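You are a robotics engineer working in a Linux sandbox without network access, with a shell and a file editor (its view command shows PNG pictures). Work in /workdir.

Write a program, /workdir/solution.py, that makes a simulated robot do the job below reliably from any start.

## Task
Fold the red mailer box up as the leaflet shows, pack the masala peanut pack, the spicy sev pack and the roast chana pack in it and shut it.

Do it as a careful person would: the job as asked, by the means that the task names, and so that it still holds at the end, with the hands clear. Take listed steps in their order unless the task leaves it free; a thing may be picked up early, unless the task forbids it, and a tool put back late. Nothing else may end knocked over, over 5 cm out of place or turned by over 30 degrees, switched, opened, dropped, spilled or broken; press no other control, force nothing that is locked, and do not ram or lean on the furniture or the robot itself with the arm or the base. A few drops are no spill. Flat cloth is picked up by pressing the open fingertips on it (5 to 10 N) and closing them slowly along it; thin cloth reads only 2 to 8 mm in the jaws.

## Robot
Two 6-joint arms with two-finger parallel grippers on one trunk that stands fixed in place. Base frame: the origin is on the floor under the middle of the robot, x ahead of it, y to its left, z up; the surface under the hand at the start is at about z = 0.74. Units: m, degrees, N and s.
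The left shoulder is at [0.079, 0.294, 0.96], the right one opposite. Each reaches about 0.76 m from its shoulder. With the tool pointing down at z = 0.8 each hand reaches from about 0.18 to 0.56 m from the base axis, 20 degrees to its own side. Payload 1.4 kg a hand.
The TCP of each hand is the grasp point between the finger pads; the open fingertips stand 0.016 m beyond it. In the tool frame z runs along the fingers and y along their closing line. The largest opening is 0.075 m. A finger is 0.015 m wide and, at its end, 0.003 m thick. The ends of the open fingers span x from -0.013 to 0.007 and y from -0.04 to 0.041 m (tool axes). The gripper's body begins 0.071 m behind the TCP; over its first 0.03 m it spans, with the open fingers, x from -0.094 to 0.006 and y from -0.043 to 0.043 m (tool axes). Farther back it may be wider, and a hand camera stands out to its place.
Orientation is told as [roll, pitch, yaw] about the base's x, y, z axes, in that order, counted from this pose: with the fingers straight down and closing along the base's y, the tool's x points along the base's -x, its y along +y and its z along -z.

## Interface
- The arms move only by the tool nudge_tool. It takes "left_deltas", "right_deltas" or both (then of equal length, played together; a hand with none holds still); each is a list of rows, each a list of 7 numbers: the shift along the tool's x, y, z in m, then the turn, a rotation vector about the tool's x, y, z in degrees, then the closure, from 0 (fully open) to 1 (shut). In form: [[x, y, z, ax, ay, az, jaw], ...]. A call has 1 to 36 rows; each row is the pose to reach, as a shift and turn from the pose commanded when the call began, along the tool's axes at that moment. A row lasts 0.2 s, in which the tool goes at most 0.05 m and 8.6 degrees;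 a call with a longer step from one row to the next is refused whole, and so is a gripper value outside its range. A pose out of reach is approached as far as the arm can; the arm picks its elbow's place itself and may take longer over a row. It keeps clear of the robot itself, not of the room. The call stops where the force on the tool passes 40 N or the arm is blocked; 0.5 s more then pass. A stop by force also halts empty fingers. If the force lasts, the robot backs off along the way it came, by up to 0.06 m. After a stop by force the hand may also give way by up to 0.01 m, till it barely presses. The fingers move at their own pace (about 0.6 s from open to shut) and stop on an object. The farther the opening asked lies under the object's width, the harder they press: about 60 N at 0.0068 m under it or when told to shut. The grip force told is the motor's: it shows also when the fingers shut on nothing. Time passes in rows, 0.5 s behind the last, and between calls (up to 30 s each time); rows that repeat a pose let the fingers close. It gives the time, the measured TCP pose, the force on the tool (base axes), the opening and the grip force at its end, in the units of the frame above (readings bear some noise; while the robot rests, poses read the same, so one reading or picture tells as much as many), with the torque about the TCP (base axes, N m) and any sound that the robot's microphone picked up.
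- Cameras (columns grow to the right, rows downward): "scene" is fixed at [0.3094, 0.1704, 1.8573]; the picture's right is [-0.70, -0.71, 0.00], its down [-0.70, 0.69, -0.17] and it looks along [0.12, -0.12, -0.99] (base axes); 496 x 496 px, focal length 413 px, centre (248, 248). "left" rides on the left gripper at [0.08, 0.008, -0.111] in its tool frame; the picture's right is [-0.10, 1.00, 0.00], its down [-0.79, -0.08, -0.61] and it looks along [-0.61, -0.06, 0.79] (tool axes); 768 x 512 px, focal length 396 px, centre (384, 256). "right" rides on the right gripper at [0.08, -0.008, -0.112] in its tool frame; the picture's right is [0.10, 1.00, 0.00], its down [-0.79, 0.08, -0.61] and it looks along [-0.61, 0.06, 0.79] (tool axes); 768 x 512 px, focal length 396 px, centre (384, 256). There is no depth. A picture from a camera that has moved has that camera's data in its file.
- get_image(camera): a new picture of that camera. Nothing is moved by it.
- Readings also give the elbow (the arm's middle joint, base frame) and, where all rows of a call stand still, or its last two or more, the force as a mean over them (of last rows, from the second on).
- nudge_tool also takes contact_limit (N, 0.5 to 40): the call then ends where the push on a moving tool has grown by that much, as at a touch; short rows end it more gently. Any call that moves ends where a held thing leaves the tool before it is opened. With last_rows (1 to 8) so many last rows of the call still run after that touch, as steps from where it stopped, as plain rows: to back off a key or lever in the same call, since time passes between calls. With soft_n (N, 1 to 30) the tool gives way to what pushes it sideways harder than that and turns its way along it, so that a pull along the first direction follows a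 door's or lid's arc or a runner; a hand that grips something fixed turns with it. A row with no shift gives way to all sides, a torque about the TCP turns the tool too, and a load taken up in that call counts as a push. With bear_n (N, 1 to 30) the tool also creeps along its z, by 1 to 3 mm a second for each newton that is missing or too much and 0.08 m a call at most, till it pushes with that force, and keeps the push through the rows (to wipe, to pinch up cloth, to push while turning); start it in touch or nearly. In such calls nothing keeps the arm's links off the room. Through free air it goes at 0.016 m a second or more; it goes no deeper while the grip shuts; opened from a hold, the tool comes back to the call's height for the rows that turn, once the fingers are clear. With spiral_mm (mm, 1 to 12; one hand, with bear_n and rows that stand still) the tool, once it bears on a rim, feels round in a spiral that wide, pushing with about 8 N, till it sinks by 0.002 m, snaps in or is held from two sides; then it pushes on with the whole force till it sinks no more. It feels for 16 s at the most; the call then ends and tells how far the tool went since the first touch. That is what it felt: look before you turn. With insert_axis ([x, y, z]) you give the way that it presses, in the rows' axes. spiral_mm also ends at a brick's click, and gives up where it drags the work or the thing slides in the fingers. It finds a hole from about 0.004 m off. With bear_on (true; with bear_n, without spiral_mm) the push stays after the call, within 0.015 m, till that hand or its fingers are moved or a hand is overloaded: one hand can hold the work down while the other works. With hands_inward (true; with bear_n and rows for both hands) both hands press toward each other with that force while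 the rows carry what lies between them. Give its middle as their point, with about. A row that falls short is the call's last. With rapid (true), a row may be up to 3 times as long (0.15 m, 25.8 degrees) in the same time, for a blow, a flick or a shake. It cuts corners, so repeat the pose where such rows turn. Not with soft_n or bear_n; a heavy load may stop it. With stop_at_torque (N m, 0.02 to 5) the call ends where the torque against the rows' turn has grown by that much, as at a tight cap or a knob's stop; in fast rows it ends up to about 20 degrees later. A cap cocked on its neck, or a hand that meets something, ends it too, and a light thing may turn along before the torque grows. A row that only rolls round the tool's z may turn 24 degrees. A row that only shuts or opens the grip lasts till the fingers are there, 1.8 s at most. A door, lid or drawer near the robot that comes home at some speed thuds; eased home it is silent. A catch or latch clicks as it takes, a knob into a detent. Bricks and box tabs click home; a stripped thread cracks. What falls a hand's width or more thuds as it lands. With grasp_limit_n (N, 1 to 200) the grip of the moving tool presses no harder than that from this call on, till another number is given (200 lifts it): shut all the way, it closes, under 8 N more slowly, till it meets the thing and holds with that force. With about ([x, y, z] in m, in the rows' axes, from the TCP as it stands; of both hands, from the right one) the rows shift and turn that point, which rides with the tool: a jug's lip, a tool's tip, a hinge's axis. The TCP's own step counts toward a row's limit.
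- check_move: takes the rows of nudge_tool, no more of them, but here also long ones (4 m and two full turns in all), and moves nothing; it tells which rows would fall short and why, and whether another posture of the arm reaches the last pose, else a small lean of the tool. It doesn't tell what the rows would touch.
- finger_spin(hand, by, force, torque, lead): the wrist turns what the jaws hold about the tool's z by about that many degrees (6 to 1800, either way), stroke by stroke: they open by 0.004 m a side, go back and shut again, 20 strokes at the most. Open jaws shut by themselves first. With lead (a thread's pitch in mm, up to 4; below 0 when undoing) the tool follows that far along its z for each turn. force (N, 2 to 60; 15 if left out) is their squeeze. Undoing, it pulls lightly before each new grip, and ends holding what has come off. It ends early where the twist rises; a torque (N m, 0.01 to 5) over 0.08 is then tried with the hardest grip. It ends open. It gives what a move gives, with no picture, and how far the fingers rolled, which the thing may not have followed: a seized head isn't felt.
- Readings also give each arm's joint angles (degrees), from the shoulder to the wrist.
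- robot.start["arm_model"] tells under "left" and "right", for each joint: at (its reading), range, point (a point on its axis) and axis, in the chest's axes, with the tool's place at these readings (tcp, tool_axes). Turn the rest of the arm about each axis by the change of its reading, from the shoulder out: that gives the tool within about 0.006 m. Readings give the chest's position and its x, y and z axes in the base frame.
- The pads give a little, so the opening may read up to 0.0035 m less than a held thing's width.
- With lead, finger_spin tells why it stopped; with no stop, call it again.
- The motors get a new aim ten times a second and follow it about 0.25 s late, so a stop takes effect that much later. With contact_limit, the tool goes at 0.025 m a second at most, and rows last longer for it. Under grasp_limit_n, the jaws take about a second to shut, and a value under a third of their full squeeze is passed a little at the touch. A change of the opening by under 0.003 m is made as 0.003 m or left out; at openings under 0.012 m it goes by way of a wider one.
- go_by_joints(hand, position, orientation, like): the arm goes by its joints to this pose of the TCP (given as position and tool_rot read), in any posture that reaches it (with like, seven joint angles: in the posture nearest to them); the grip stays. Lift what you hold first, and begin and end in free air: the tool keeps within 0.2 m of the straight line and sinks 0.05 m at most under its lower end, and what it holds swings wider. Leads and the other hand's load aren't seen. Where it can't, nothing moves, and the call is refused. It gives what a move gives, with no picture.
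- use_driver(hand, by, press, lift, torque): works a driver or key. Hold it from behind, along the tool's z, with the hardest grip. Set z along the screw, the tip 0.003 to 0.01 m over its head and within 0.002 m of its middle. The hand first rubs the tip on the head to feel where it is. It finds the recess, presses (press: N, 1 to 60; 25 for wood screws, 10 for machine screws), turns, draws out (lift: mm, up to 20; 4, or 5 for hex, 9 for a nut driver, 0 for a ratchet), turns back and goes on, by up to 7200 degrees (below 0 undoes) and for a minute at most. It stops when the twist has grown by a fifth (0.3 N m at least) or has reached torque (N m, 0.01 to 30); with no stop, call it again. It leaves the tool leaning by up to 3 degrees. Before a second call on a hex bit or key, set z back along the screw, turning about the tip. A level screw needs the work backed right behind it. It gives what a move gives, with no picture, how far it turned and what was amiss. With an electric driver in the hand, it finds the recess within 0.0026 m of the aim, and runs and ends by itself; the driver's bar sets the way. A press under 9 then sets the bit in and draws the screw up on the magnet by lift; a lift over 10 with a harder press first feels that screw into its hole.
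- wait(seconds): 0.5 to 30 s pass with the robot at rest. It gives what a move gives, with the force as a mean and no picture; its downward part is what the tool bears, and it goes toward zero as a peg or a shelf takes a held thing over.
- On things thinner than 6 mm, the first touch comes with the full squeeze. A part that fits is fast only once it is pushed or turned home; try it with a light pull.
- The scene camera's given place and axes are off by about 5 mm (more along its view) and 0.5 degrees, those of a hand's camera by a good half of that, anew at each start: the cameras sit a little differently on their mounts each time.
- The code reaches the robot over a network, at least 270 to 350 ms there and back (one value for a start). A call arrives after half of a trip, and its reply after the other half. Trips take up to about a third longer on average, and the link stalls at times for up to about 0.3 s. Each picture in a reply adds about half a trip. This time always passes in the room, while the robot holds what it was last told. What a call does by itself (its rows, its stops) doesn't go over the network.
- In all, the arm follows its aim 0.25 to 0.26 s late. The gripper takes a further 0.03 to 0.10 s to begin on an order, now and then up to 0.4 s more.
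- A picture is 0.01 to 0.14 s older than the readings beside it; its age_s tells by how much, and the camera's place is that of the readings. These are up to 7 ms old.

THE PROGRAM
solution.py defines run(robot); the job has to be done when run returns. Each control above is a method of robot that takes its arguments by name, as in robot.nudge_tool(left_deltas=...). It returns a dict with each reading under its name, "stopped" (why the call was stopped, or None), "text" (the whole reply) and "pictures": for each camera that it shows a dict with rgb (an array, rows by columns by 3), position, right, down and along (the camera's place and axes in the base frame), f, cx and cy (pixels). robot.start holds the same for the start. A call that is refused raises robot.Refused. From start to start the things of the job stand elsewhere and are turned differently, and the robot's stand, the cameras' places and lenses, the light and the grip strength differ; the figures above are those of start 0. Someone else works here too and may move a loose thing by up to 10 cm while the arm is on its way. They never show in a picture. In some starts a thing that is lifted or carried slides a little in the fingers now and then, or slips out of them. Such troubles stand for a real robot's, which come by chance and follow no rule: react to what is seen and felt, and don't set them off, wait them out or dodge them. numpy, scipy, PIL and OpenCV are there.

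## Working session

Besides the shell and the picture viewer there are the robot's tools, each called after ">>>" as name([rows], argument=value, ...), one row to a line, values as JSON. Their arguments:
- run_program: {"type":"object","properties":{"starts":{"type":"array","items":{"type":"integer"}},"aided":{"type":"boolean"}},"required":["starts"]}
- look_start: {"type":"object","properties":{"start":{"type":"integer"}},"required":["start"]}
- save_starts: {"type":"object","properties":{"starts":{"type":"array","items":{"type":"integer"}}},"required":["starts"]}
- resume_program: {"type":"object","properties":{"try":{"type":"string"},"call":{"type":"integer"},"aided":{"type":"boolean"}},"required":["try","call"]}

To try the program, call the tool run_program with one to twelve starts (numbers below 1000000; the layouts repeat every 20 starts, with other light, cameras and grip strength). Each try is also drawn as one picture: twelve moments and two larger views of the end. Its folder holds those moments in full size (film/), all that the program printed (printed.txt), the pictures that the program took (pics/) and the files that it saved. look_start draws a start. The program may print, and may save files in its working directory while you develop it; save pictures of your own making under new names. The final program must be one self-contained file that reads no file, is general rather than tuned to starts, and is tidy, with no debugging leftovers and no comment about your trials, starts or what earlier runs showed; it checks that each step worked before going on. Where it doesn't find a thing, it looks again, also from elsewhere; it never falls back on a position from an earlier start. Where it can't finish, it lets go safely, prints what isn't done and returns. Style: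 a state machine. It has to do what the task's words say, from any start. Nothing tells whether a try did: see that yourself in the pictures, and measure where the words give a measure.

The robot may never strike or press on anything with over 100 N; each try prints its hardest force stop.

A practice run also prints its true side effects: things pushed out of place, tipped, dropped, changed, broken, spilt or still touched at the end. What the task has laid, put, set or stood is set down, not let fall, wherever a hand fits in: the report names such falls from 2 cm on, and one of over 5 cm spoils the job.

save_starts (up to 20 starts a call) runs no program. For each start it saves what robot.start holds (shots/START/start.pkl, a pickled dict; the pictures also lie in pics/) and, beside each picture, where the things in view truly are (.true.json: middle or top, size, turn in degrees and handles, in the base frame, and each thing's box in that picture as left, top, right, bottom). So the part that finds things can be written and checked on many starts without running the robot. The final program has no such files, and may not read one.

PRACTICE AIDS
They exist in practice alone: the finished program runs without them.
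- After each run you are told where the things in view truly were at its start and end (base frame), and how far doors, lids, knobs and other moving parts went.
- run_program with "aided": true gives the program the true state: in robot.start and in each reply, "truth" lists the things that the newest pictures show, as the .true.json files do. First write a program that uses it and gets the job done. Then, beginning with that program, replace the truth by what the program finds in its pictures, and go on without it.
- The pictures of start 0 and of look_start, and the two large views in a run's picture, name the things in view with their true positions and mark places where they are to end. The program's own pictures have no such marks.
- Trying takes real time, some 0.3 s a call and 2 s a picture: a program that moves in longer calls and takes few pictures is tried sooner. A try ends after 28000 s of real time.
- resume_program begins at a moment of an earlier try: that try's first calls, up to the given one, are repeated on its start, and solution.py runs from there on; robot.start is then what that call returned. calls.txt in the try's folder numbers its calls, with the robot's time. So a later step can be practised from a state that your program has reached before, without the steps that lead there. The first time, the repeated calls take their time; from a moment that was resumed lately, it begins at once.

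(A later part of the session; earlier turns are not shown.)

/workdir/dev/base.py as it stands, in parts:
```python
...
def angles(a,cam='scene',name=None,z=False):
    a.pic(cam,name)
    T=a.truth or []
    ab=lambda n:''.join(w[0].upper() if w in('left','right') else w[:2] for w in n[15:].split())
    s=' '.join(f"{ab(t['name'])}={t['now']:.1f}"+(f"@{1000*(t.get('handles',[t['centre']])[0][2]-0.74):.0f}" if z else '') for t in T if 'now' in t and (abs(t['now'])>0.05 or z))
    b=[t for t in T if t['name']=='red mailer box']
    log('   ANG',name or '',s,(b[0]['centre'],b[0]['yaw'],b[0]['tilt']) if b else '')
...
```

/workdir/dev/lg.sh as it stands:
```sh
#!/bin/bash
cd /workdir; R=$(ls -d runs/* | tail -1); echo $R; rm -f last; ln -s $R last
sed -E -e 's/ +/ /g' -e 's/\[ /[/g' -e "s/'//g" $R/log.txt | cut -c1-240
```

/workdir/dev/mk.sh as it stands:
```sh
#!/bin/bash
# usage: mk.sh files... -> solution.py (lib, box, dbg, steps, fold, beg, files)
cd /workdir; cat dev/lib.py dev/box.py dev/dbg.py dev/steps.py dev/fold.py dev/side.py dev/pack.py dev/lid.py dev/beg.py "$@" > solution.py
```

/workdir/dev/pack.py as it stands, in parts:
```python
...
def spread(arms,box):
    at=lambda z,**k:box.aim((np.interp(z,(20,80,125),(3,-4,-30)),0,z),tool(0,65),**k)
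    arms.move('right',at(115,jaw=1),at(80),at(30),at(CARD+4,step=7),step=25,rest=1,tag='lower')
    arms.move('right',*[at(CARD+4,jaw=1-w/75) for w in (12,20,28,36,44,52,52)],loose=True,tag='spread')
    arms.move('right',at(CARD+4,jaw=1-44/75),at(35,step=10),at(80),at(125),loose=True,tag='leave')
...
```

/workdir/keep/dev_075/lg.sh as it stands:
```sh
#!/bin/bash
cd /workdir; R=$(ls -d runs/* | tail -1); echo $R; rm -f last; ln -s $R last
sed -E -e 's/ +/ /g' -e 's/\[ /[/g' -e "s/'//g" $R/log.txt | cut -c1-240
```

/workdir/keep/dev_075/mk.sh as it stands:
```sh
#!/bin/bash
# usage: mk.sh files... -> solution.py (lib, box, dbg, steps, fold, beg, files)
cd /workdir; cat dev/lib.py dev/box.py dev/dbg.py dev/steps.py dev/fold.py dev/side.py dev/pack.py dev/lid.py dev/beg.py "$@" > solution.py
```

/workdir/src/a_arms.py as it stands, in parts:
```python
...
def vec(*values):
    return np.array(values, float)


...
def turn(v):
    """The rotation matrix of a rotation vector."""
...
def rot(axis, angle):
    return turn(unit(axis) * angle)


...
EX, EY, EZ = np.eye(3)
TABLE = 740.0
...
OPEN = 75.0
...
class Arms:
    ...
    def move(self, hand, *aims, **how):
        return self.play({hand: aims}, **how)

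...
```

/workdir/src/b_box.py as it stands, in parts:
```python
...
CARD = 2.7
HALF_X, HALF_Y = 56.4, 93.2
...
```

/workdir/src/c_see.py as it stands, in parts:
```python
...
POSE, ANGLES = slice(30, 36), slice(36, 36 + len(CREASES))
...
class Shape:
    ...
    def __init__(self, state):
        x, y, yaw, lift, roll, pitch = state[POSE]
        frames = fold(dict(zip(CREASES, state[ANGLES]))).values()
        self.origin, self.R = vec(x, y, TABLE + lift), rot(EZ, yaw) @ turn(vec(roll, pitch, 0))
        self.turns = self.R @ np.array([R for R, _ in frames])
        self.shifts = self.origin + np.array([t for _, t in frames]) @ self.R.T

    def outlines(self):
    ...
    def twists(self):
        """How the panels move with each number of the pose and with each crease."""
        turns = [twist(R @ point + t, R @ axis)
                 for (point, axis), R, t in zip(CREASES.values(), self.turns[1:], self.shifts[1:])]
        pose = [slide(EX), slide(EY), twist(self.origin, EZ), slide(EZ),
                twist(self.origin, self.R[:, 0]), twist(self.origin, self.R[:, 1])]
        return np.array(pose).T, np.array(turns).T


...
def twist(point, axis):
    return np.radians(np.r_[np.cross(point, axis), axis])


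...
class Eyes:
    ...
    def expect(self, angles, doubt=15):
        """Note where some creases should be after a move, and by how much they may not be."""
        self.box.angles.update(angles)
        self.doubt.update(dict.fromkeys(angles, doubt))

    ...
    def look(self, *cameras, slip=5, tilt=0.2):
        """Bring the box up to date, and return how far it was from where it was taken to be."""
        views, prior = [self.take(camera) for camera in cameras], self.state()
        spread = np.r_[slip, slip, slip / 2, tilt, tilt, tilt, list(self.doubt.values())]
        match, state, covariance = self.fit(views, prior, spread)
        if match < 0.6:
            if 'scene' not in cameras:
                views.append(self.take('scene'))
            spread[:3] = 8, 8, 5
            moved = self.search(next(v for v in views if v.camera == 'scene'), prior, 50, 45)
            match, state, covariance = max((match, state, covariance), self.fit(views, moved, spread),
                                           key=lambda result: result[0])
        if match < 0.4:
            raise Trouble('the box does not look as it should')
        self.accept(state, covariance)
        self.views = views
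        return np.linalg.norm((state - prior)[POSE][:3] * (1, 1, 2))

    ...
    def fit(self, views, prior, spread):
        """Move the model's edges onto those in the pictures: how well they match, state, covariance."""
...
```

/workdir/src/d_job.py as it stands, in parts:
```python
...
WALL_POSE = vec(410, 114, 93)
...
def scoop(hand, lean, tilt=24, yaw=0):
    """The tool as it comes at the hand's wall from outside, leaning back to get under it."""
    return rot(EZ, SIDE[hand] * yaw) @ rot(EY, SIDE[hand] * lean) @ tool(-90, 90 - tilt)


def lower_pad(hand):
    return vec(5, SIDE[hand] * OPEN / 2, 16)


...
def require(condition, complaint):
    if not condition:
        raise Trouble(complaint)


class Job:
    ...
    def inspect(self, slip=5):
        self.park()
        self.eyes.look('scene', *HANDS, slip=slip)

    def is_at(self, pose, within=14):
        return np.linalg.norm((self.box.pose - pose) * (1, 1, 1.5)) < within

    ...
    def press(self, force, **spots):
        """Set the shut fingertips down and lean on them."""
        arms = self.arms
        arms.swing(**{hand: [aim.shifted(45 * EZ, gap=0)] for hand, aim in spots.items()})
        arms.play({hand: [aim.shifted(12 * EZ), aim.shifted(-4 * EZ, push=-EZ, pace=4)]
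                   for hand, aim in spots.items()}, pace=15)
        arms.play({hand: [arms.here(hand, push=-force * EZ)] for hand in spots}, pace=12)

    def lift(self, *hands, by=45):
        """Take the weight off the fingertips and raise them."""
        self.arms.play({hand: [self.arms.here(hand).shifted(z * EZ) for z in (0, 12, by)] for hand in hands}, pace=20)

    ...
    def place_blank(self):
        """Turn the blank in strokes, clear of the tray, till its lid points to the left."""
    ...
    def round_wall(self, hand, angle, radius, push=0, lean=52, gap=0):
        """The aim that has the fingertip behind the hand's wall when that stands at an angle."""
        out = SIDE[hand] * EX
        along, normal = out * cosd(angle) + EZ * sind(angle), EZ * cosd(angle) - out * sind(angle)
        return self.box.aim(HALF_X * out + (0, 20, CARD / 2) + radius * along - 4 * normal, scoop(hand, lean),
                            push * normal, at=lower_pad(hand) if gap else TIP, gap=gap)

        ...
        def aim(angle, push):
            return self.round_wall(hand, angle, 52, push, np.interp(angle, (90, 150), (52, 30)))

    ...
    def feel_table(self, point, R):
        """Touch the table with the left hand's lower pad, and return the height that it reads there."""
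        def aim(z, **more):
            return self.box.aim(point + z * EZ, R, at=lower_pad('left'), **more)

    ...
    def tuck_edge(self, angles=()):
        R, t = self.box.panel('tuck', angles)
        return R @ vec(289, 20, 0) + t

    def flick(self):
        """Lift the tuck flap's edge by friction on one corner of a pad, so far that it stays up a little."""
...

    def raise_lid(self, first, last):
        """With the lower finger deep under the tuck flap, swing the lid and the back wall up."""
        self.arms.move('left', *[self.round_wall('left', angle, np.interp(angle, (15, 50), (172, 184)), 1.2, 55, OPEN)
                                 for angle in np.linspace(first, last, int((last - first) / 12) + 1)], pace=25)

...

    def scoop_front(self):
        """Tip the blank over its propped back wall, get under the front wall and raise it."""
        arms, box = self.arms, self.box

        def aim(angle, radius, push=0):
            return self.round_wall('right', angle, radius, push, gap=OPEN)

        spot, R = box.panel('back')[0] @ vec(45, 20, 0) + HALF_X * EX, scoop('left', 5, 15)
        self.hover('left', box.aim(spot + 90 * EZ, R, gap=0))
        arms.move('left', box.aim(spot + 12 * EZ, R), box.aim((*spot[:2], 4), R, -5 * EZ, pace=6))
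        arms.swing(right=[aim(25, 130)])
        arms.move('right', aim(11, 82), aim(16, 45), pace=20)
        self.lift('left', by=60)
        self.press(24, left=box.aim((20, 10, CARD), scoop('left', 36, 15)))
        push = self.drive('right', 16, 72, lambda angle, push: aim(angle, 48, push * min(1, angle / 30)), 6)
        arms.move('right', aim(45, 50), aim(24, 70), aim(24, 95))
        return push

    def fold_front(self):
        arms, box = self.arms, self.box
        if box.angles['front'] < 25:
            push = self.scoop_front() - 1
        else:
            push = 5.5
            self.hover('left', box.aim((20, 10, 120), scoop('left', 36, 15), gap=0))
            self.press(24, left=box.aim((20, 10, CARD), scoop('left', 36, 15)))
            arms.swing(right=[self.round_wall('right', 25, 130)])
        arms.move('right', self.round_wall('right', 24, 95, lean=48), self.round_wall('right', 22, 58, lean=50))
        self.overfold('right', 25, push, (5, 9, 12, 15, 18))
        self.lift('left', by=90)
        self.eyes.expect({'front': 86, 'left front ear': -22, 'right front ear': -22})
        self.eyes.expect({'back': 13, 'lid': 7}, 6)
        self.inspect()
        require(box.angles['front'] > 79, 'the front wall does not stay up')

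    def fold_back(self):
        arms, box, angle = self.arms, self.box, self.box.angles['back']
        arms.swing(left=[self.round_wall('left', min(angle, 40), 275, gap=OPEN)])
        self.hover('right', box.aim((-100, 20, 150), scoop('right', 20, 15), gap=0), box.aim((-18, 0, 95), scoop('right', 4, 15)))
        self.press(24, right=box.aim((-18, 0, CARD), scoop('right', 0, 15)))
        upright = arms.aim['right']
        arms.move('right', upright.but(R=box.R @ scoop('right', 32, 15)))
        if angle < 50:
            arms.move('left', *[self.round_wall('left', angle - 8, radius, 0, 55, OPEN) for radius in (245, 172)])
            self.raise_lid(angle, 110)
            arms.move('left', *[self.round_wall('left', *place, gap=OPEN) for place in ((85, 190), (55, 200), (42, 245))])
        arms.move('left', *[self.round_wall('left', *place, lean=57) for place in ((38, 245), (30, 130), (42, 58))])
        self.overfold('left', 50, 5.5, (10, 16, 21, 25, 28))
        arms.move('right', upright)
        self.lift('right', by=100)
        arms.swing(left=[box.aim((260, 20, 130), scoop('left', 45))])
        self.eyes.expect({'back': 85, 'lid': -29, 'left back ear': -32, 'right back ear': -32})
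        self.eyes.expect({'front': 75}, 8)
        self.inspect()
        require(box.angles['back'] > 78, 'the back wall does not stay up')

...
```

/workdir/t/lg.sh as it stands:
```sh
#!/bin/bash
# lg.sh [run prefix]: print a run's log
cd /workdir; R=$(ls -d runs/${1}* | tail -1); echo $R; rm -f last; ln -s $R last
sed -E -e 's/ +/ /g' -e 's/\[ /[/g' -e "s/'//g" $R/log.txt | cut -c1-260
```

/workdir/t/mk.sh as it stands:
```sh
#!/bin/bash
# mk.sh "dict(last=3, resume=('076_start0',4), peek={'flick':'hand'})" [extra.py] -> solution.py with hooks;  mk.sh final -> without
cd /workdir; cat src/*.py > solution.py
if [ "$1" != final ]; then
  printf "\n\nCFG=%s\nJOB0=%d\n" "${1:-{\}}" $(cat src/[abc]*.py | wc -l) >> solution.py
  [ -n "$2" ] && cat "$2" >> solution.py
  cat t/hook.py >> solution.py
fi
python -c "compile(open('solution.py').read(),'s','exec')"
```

```bash
cd /workdir && t/lg.sh 051 | cut -c1-200 | head -60; t/lg.sh 049 | head -22 | cut -c1-200; ls runs/076_start0/film; t/lg.sh 076 >/dev/null
```

```text
runs/051_start0
settle left [0. 0.4 -0.1] 37.5
settle right [-0.3 0.3 0. ] 38.5
t55 flick l at[261. 20.2 105. ] e[2.2 0.5 -3. ] F[-8.1 0.8 -0.9] w75.0
t57 away l at[328.4 20.8 73.8] e[-0.6 0.8 0.3] F[-0. 0.2 0.5] w75.0
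 SEE flick {lid: 4.5} ([0.413, 0.113, 0.741], 93.0, 0)
t64 under l at[235. 18.1 0.9] e[4. -1.9 1.1] F[-3.1 -0.6 -2.3] w74.9
t67 raise l at[173.1 19.5 142.7] e[0.3 -0.5 -1.1] F[-0.8 0.2 1. ] w75.0
 SEE up {tuck: 1.6, lid: 20.3, back: 37.7, wingR: 0.6} ([0.413, 0.113, 0.741], 93.0, 0)
t69 out l at[296.6 19.7 85.4] e[-0.8 -0.3 0.6] F[0.2 0.2 0.3] w75.0
 SEE down {tuck: 1.4, back: 13.6, lid: 8.0} ([0.413, 0.113, 0.742], 93.0, 0)
t80 tip l at[103.3 27.6 4.7] e[3.2 7.6 0.7] F[-0.7 -1. -7.4] w0.0
t85 under r at[-100.5 21.5 11.2] e[0.2 1.5 1.3] F[0.5 -0.4 -0.6] w75.0
t96 drive r at[-76.2 24.1 39.1] e[-1.2 4.1 -6.6] F[4.2 0.6 3.3] w75.0
 SEE fup {front: 58.8, back: 12.4, outerL: 0.6, outerR: 0.6, lid: 7.1} ([0.412, 0.114, 0.742], 92.0, 0)
t99 out r at[-113.2 21.2 18.3] e[-0.9 1.2 0.9] F[1.6 -0.9 -1.2] w0.0
t102 drive r at[-27.3 26. 40.5] e[-1.3 6. -3.2] F[4. -0.6 -3.5] w0.0
t104 crush r at[-21.5 27.3 34.4] e[-4.2 7.3 -1.4] F[8.2 -1.6 -10.6] w0.0
 angle 141.33166367270874
 SEE {front: 141.5, back: 12.4, fearL: -13.4, fearR: -13.4, lid: 7.1} ([0.412, 0.114, 0.741], 92.0, 0)
t106 crush r at[-18.6 27.9 29.9] e[-5.2 7.9 -0.9] F[9.4 -1.7 -15.4] w0.0
 angle 147.80277771277207
 SEE {front: 146.8, back: 12.4, fearL: -27.9, fearR: -27.9, lid: 7.1} ([0.412, 0.114, 0.741], 92.0, 0)
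t108 crush r at[-16.6 28.4 24.9] e[-5.7 8.4 -2. ] F[9.3 -1.5 -18.3] w0.0
 angle 154.27749985208612
 SEE {front: 154.5, back: 12.4, fearL: -54.1, fearR: -54.1, lid: 7.1} ([0.412, 0.114, 0.741], 92.0, 0)
t112 out r at[-129.6 18.6 81.7] e[0.5 -1.4 -1.4] F[-0.7 0.4 0.8] w0.0
 SEE frest {front: 88.2, back: 12.2, fearL: -33.6, fearR: -33.6, lid: 6.6} ([0.411, 0.115, 0.754], 92.0, 12)
t128 lean r at[-31.7 6.4 -2.6] e[-13.6 5.3 -9.1] F[1.8 -0.1 -23.3] w0.0
 SEE lean {front: 70.2, tuck: 1.3, back: 12.0, fearL: -16.6, fearR: -18.1, lid: 6.6} ([0.41, 0.107, 0.742], 91.0, 0)
t131 under l at[229.6 19.9 8.4] e[1.4 -0.1 -1.6] F[-0.2 0. 0.3] w74.7
t135 raise l at[-3.3 20. 177.5] e[-0.5 -0. 1.9] F[-1.3 -0. -1.3] w74.7
 SEE b1 {tuck: 1.3, front: 70.4, back: 93.6, lid: 19.9, fearL: -16.1, fearR: -16.1} ([0.41, 0.107, 0.742], 90.0, 0)
t139 out l at[103.6 17.7 39.1] e[1.5 -2.3 1.9] F[-0.9 -0.2 -0.6] w0.0
 SEE b2 {front: 70.3, back: 45.4, lid: 8.4, fearL: -15.8, fearR: -15.9, tuck: 1.2, wingR: 0.6} ([0.41, 0.107, 0.741], 90.0, 0)
t142 drive l at[30.2 22.8 42.5] e[4.1 2.8 -1.2] F[-7.1 -1.5 -6.8] w0.0
t144 crush l at[19.7 23.8 34.7] e[2.4 3.8 -1.2] F[-11.5 -1.5 -15.3] w0.0
 angle 142.38710303503987
 SEE {back: 138.2, front: 70.2, lid: -33.1, bearL: -6.5, fearL: -15.5, fearR: -15.6, bearR: -6.5, wingR: 0.6} ([0.41, 0.106, 0.741], 90.0, 0)
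t146 crush l at[15.6 25.2 30.3] e[2.3 5.2 -0.5] F[-13.1 -1.6 -22.2] w0.0
 angle 149.1761687349804
 SEE {back: 145.4, front: 70.1, lid: -42.1, bearL: -23.3, fearL: -15.4, fearR: -15.5, bearR: -23.3, wingR: 0.6} ([0.41, 0.106, 0.741], 90.0, 0)
t148 crush l at[13.5 27. 24.5] e[2.6 7. -2.5] F[-12.9 -1.2 -26.4] w0.0
 angle 156.3339039270045
 SEE {back: 154.4, front: 70.0, lid: -50.5, bearL: -53.3, fearL: -15.3, bearR: -53.3, wingR: 0.6, fearR: -15.4} ([0.41, 0.106, 0.741], 90.0, 0)
t152 out l at[129. 22.5 79.6] e[-1.2 2.5 -3.4] F[1.4 1.1 1.6] w0.0
t154 lean r at[-18.9 4. 2.5] e[-8.8 4.6 -3.9] F[0.3 -0. -23.8] w0.0
 SEE brest {lid: -29.3, front: 74.3, tuck: -1.1, back: 85.8, bearL: -33.7, fearL: -23.6, wingR: 0.6, fearR: -23.6, bearR: -33.7} ([0.41, 0.106, 0.742], 90.0, 0)
 SEE brest {lid: -29.3, front: 74.3, tuck: -1.1, back: 85.8, bearL: -33.7, fearL: -23.6, wingR: 0.6, fearR: -23.6, bearR: -33.7} ([0.41, 0.106, 0.742], 90.0, 0)
runs/049_start0
settle left [0. 0.4 -0.1] 37.5
settle right [-0.3 0.3 0. ] 38.5
t55 flick l at[261. 20.2 105. ] e[2.2 0.5 -3. ] F[-8.1 0.8 -0.9] w75.0
t57 away l at[328.4 20.8 73.8] e[-0.6 0.8 0.3] F[-0. 0.2 0.5] w75.0
 SEE flick {lid: 4.5} ([0.413, 0.113, 0.741], 93.0, 0)
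t64 under l at[264. 20.2 0.6] e[1. 0.2 0.8] F[-2.2 -0. -1.2] w74.9
t67 raise l at[167.1 17.2 168.2] e[2.3 -2.8 1. ] F[-1.7 0.1 -0.3] w75.0
 SEE up {tuck: 2.6, lid: 24.4, back: 39.8, wingR: 0.6} ([0.413, 0.113, 0.741], 93.0, 0)
t69 out l at[297.3 20.2 85.5] e[-0.1 0.2 0.7] F[0. 0.1 0.4] w75.0
 SEE down {tuck: 1.4, back: 14.4, lid: 8.7} ([0.413, 0.113, 0.741], 93.0, 0)
t80 tip l at[103.3 27.9 4.6] e[3.3 7.9 0.6] F[-0.7 -1.1 -7.5] w0.0
 SEE tipped {back: 13.7, lid: 8.1, wingR: 0.6, tuck: 1.3} ([0.413, 0.115, 0.755], 93.0, 14)
t86 under r at[-101.3 21.7 11.9] e[-0.6 1.7 2. ] F[1. -0.6 -1.2] w75.0
t96 raise r at[-92. 19.8 34. ] e[-1.5 -0.2 3.1] F[5.9 -1.3 -0.3] w75.0
 SEE fup {front: 6.5, back: 13.9, outerL: 2.8, lid: 8.0, outerR: 2.5, wingR: 0.6} ([0.413, 0.115, 0.755], 93.0, 14)
t99 out r at[-182.2 22.8 80.7] e[-0.6 2.8 -3.4] F[-0.7 0.4 0.9] w75.0
 SEE fdown {back: 13.2, lid: 7.8, front: 0.6, wingR: 0.6} ([0.412, 0.113, 0.741], 93.0, 0)
t119 back l at[-7.2 22.8 38.5] e[-23.5 2.8 12.2] F[-2. -0.4 -12.7] w0.0
 SEE bmax {tuck: -47.9, lid: 137.7, front: 0.6, back: 53.2, wingL: -4.6, wingR: -4.7} ([0.414, 0.115, 0.741], 93.0, 0)
t123 out l at[129.3 21.5 79.8] e[-0.9 1.5 -3.2] F[1.3 0.7 1.5] w0.0
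 SEE brest {lid: 76.5, front: 0.6, tuck: -21.8, wingL: -1.3, back: 20.1, wingR: -1.3} ([0.412, 0.113, 0.741], 93.0, 0)
00_0s.png
01_6s.png
02_28s.png
03_42s.png
04_53s.png
05_60s.png
06_73s.png
07_84s.png
08_92s.png
09_103s.png
10_123s.png
11_127s.png
```

View /workdir/runs/076_start0/film.png

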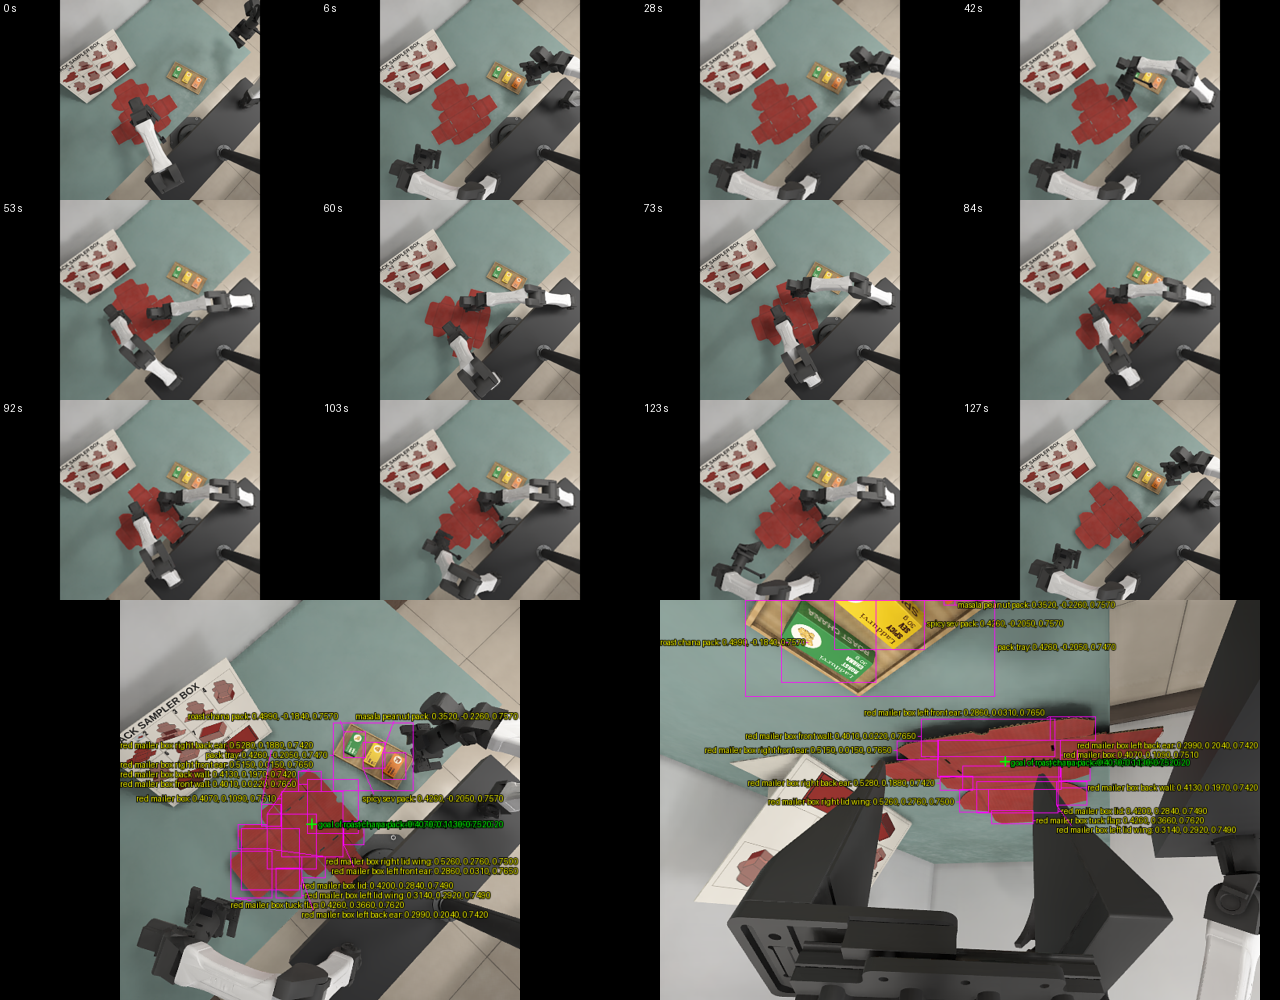

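```bash
cd /workdir && python - <<'E'
s=open('src/c_see.py').read()
s=s.replace("""        x, y, yaw, lift, roll, pitch = state[POSE]
""","""        x, y, yaw, lift, roll, tip = state[POSE]
""").replace("""        self.origin, self.R = vec(x, y, TABLE + lift), rot(EZ, yaw) @ turn(vec(roll, pitch, 0))
        self.turns = self.R @ np.array([R for R, _ in frames])
        self.shifts = self.origin + np.array([t for _, t in frames]) @ self.R.T
""","""        self.origin, self.R = vec(x, y, TABLE + lift), rot(EZ, yaw) @ turn(vec(roll, tip, 0))
        self.heel = self.origin + rot(EZ, yaw) @ EX * HALF_X
        self.turns = self.R @ np.array([R for R, _ in frames])
        self.shifts = self.heel + (np.array([t for _, t in frames]) - EX * HALF_X) @ self.R.T
""").replace("twist(self.origin, self.R[:, 0]), twist(self.origin, self.R[:, 1])]","twist(self.heel, self.R[:, 0]), twist(self.heel, self.R[:, 1])]")
s=s.replace("""        match, state, covariance = self.fit(views, prior, spread)
        if match < 0.6:
            if 'scene'""","""        if 4 < self.box.angles['back'] < 45:  # the lid's weight may tip the box onto its back wall
            prior[POSE][5], spread[5] = self.box.angles['back'] / 2, self.box.angles['back'] * 0.7
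        match, state, covariance = self.fit(views, prior, spread)
        if match < 0.6:
            if 'scene'""")
open('src/c_see.py','w').write(s)
s=open('src/d_job.py').read()
i=s.index("    def raise_lid("); j=s.index("    def scoop_front(")
s=s[:i]+'''    def raise_lid(self, first, last, radius):
        """With the lower finger under the tuck flap, swing the lid and the back wall up."""
        self.arms.move('left', *[self.round_wall('left', angle, np.interp(angle, (15, 50), radius), 1.2, 55, OPEN)
                                 for angle in np.linspace(first, last, int((last - first) / 12) + 1)], pace=25)

    def prop_lid(self):
        """Bend the back crease so that the lid stands off the table."""
        arms, box = self.arms, self.box
        if not self.is_at(WALL_POSE, 30):
            self.place_blank()
        self.press(24, right=box.aim((-30, 20, CARD), scoop('right', 30, 15)))
        for _ in range(4):
            if self.tuck_edge()[2] < 6:
                self.flick()
                self.eyes.expect({'back': 0}, 1)
                self.eyes.expect({'lid': 5, 'tuck': 0}, 5)
                self.eyes.look('left', 'scene')
        require(self.tuck_edge()[2] > 4, 'the tuck flap does not come off the table')
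        level = self.feel_table(vec(309, 20, 0), scoop('left', 55))
        arms.move('left', box.aim(vec(260, 20, 0) + level, scoop('left', 55), (-1.5, 0, -0.5), at=lower_pad('left')), pace=10)
        self.raise_lid(8, 58, (200, 200))
        arms.move('left', *[self.round_wall('left', angle, radius, gap=OPEN)
                            for angle, radius in ((35, 205), (20, 220), (20, 255), (35, 275))])
        self.lift('right')
        self.eyes.expect({'back': 14, 'lid': 9}, 7)
        self.inspect()
        require(box.angles['back'] > 9, 'the lid does not stay off the table')

'''+s[j:]
s=s.replace("self.raise_lid(angle, 110)","self.raise_lid(angle, 110, (172, 184))")
s=s.replace("{'front': 86, 'left front ear': -22, 'right front ear': -22}","{'front': 86, 'left front ear': -30, 'right front ear': -30}").replace("        self.eyes.expect({'back': 13, 'lid': 7}, 6)\n","")
open('src/d_job.py','w').write(s)
E
t/mk.sh "dict(last=7,tries=1,resume=('076_start0',2))"
```

```text
(no output)
```

>>> resume_program(try="076_start0", call=46, aided=true)

```text
start 0: the program ran to its end; ended at 220 s after 65 calls; force stops 0; side effects: none; picture: runs/077_start0/film.png
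truly, at the start (base frame, m): red mailer box middle [0.424, 0.196, 0.741], turned -102.0 degrees; masala peanut pack middle [0.352, -0.226, 0.757], turned -77.0 degrees; red mailer box inside top [0.427, 0.195, 0.743], turned -102.0 degrees; spicy sev pack middle [0.426, -0.205, 0.757], turned -74.0 degrees; roast chana pack middle [0.499, -0.184, 0.757], turned -71.0 degrees; red mailer box front wall middle [0.337, 0.214, 0.741], turned to 0.0 degrees (shut 90.0, open 0.0); red mailer box right front ear middle [0.314, 0.101, 0.741], turned to -0.0 degrees (shut 90.0, open 0.0); red mailer box right outer wall middle [0.398, 0.072, 0.741], turned to -0.0 degrees (shut 90.0, open 0.0); red mailer box left front ear middle [0.361, 0.326, 0.741], turned to -0.0 degrees (shut 90.0, open 0.0); red mailer box right wall top middle [0.391, 0.037, 0.741], turned to 0.0 degrees (shut 90.0, open 0.0); red mailer box back wall middle [0.511, 0.178, 0.741], turned to -0.0 degrees (shut 90.0, open 0.0); red mailer box left outer wall middle [0.449, 0.319, 0.741], turned to -0.0 degrees (shut 90.0, open 0.0); red mailer box right back ear middle [0.486, 0.065, 0.741], turned to 0.0 degrees (shut 90.0, open 0.0); red mailer box right inner wall middle [0.384, 0.003, 0.741], turned to 0.0 degrees (shut 90.0, open 0.0); red mailer box left wall top middle [0.456, 0.354, 0.741], turned to 0.0 degrees (shut 90.0, open 0.0); red mailer box left back ear middle [0.533, 0.291, 0.741], turned to 0.0 degrees (shut 90.0, open 0.0)
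truly, at the end (base frame, m): red mailer box middle [0.406, 0.101, 0.742], turned -3.0 degrees; masala peanut pack middle [0.352, -0.226, 0.757], turned -77.0 degrees; red mailer box inside top [0.406, 0.105, 0.743], turned -3.0 degrees; spicy sev pack middle [0.426, -0.205, 0.757], turned -74.0 degrees; roast chana pack middle [0.499, -0.184, 0.757], turned -71.0 degrees; red mailer box tuck flap middle [0.413, 0.264, 0.914], turned to -1.0 degrees (shut 90.0, open 0.0); pack tray middle [0.426, -0.205, 0.747], turned -74.0 degrees; red mailer box lid middle [0.411, 0.223, 0.842], turned to 7.2 degrees (shut 90.0, open 0.0); red mailer box left lid wing middle [0.305, 0.228, 0.842], turned to 0.1 degrees (shut 90.0, open 0.0); red mailer box right lid wing middle [0.517, 0.218, 0.842], turned to 0.3 degrees (shut 90.0, open 0.0); red mailer box left front ear middle [0.29, 0.032, 0.77], turned to -26.5 degrees (shut 90.0, open 0.0); red mailer box front wall middle [0.402, 0.037, 0.773], turned to 75.9 degrees (shut 90.0, open 0.0); red mailer box back wall middle [0.409, 0.177, 0.768], turned to 53.8 degrees (shut 90.0, open 0.0); red mailer box left back ear middle [0.294, 0.181, 0.767], turned to 0.1 degrees (shut 90.0, open 0.0); red mailer box right back ear middle [0.524, 0.17, 0.767], turned to 0.3 degrees (shut 90.0, open 0.0); red mailer box right front ear middle [0.514, 0.021, 0.77], turned to -26.5 degrees (shut 90.0, open 0.0)
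truly, parts that move: red mailer box front wall turns from 90 (shut) to 0 (open) degrees: 0 at the start, 0 to 160.7 on the way, 75.9 at the end; red mailer box right front ear turns from 90 (shut) to 0 (open) degrees: -0 at the start, -76.1 to 0.1 on the way, -26.5 at the end; red mailer box right outer wall turns from 90 (shut) to 0 (open) degrees: -0 at the start, -0 to 0.8 on the way, 0.2 at the end; red mailer box left front ear turns from 90 (shut) to 0 (open) degrees: -0 at the start, -76.1 to 0.2 on the way, -26.5 at the end; red mailer box right wall top turns from 90 (shut) to 0 (open) degrees: 0 at the start, 0 to 0.1 on the way, 0.1 at the end; red mailer box back wall turns from 90 (shut) to 0 (open) degrees: -0 at the start, -0 to 111.2 on the way, 53.8 at the end; red mailer box left outer wall turns from 90 (shut) to 0 (open) degrees: -0 at the start, -0 to 1.5 on the way, 0.3 at the end; red mailer box right back ear turns from 90 (shut) to 0 (open) degrees: 0 at the start, 0 to 0.3 on the way, 0.3 at the end
Could not fold the back wall: the back wall does not stay up
Not done: fold the back wall, turn the box, close the left side, close the right side, fold the right wing, fold the left wing and the tuck flap, pack the masala peanut pack, pack the spicy sev pack, pack the roast chana pack, shut the lid
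```

```bash
cd /workdir && t/lg.sh | grep -v "^s "
```

```text
runs/077_start0
== 2 prop the lid up #46 t86 real75
m #48 press:94/prop_lid:240 r at[-30 20 6] e[0 0 7] w0
m #49 press:96/prop_lid:240 r at[-37 23 -2] e[-8 3 -8] w0
m #51 feel_table:207/flick:217 l at[303 22 1] e[0 2 5] w75
m #52 flick:218/prop_lid:243 l at[286 20 1] e[-3 0 0] w75
m #53 flick:225/prop_lid:243 l at[257 21 102] e[3 1 -3] w75
m #54 flick:227/prop_lid:243 l at[330 22 73] e[0 2 1] w75
L #56 prop_lid:246 ls 0.95 [407 116 88] d[-0.4 3.4 0.6] lid4 tuck-0
m #58 feel_table:207/prop_lid:248 l at[310 21 2] e[1 1 6] w75
m #59 prop_lid:249 l at[265 20 3] e[5 0 1] w75
m #60 raise_lid:232/prop_lid:250 l at[169 17 168] e[4 -3 0] w75
m #61 prop_lid:251 l at[285 22 154] e[1 2 -2] w75
m #62 lift:100/prop_lid:253 r at[-39 25 39] e[0 1 -4] w0
L #66 inspect:80/prop_lid:255 slr 0.94 [407 116 88] d[-0.2 2.9 0.8] back14 lid8
== 3 fold the front wall #66 t125 real121
L #68 hover:88/scoop_front:266 s 0.90 [407 116 88] d[-0.2 3.1 0.6] 
m #69 scoop_front:267/fold_front:279 l at[102 28 4] e[2 8 0] w0
m #71 scoop_front:269/fold_front:279 r at[-101 20 11] e[0 0 2] w75
m #72 lift:100/scoop_front:270 l at[103 30 61] e[1 2 -3] w0
m #74 press:94/scoop_front:271 l at[18 9 9] e[-2 -1 10] w0
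m #75 press:96/scoop_front:271 l at[20 13 2] e[3 4 -6] w0
m #76 drive:181/scoop_front:272 r at[-70 22 48] e[5 2 2] w75
m #77 scoop_front:273/fold_front:279 r at[-144 20 34] e[1 0 -2] w75
m #78 fold_front:285 r at[-112 21 20] e[-1 1 1] w0
m #79 drive:181/overfold:193 r at[-28 25 41] e[-2 5 -3] w0
m #80 overfold:195/fold_front:286 r at[-22 26 35] e[-4 6 -1] w0
m #81 overfold:195/fold_front:286 r at[-19 27 30] e[-6 7 -1] w0
m #82 overfold:195/fold_front:286 r at[-17 27 25] e[-6 7 -2] w0
m #83 overfold:195/fold_front:286 r at[-15 27 19] e[-5 7 -6] w0
m #84 overfold:198/fold_front:286 r at[-129 19 82] e[2 -1 -1] w0
m #85 lift:100/fold_front:287 l at[21 15 89] e[0 1 -2] w0
L #89 inspect:80/fold_front:289 slr 0.93 [407 115 88] d[0. 1. 0.8] tilt13.0 front90 Lfe-39 Rfe-40
== 4 fold the back wall #89 t172 real164
L #92 hover:88/fold_back:295 s 0.95 [407 116 88] d[0.1 1.5 0.8] tilt13.0 
m #94 press:94/fold_back:296 r at[-17 0 9] e[1 0 10] w0
m #95 press:96/fold_back:296 r at[-20 2 4] e[-3 2 -5] w0
m #96 fold_back:298 r at[-36 6 -2] e[-19 6 -11] w0
m #97 fold_back:300 l at[230 21 9] e[2 1 -2] w75
m #98 raise_lid:232/fold_back:301 l at[-3 19 179] e[0 -1 3] w75
m #99 fold_back:302 l at[241 21 162] e[0 1 0] w75
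m #100 fold_back:303 l at[104 18 39] e[2 -2 1] w0
m #101 drive:181/overfold:193 l at[33 26 34] e[7 6 -9] w0
m #102 overfold:195/fold_back:304 l at[33 29 22] e[16 9 -14] w0
m #103 overfold:195/fold_back:304 l at[39 40 4] e[26 20 -27] w0
m #104 overfold:198/fold_back:304 l at[130 22 79] e[-1 2 -4] w0
m #105 fold_back:305 r at[-31 4 4] e[-14 4 -5] w0
m #106 lift:100/fold_back:306 r at[-31 5 97] e[-1 2 -7] w0
L #111 inspect:80/fold_back:310 slr 0.90 [405 106 88] d[-0.6 4.5 0.7] front76 back58(54) lid-0(7) Lfe-39(-26) Lbe-8(0)~4 Rfe-40(-26) Rbe-5(0)
 TROUBLE the back wall does not stay up
END
t219 real214 calls111 off [-0.6 0.4 -0.4 1. -0.5 2.4] [0.8 0. -0.4 -0.9 0.3 -3.4]
```

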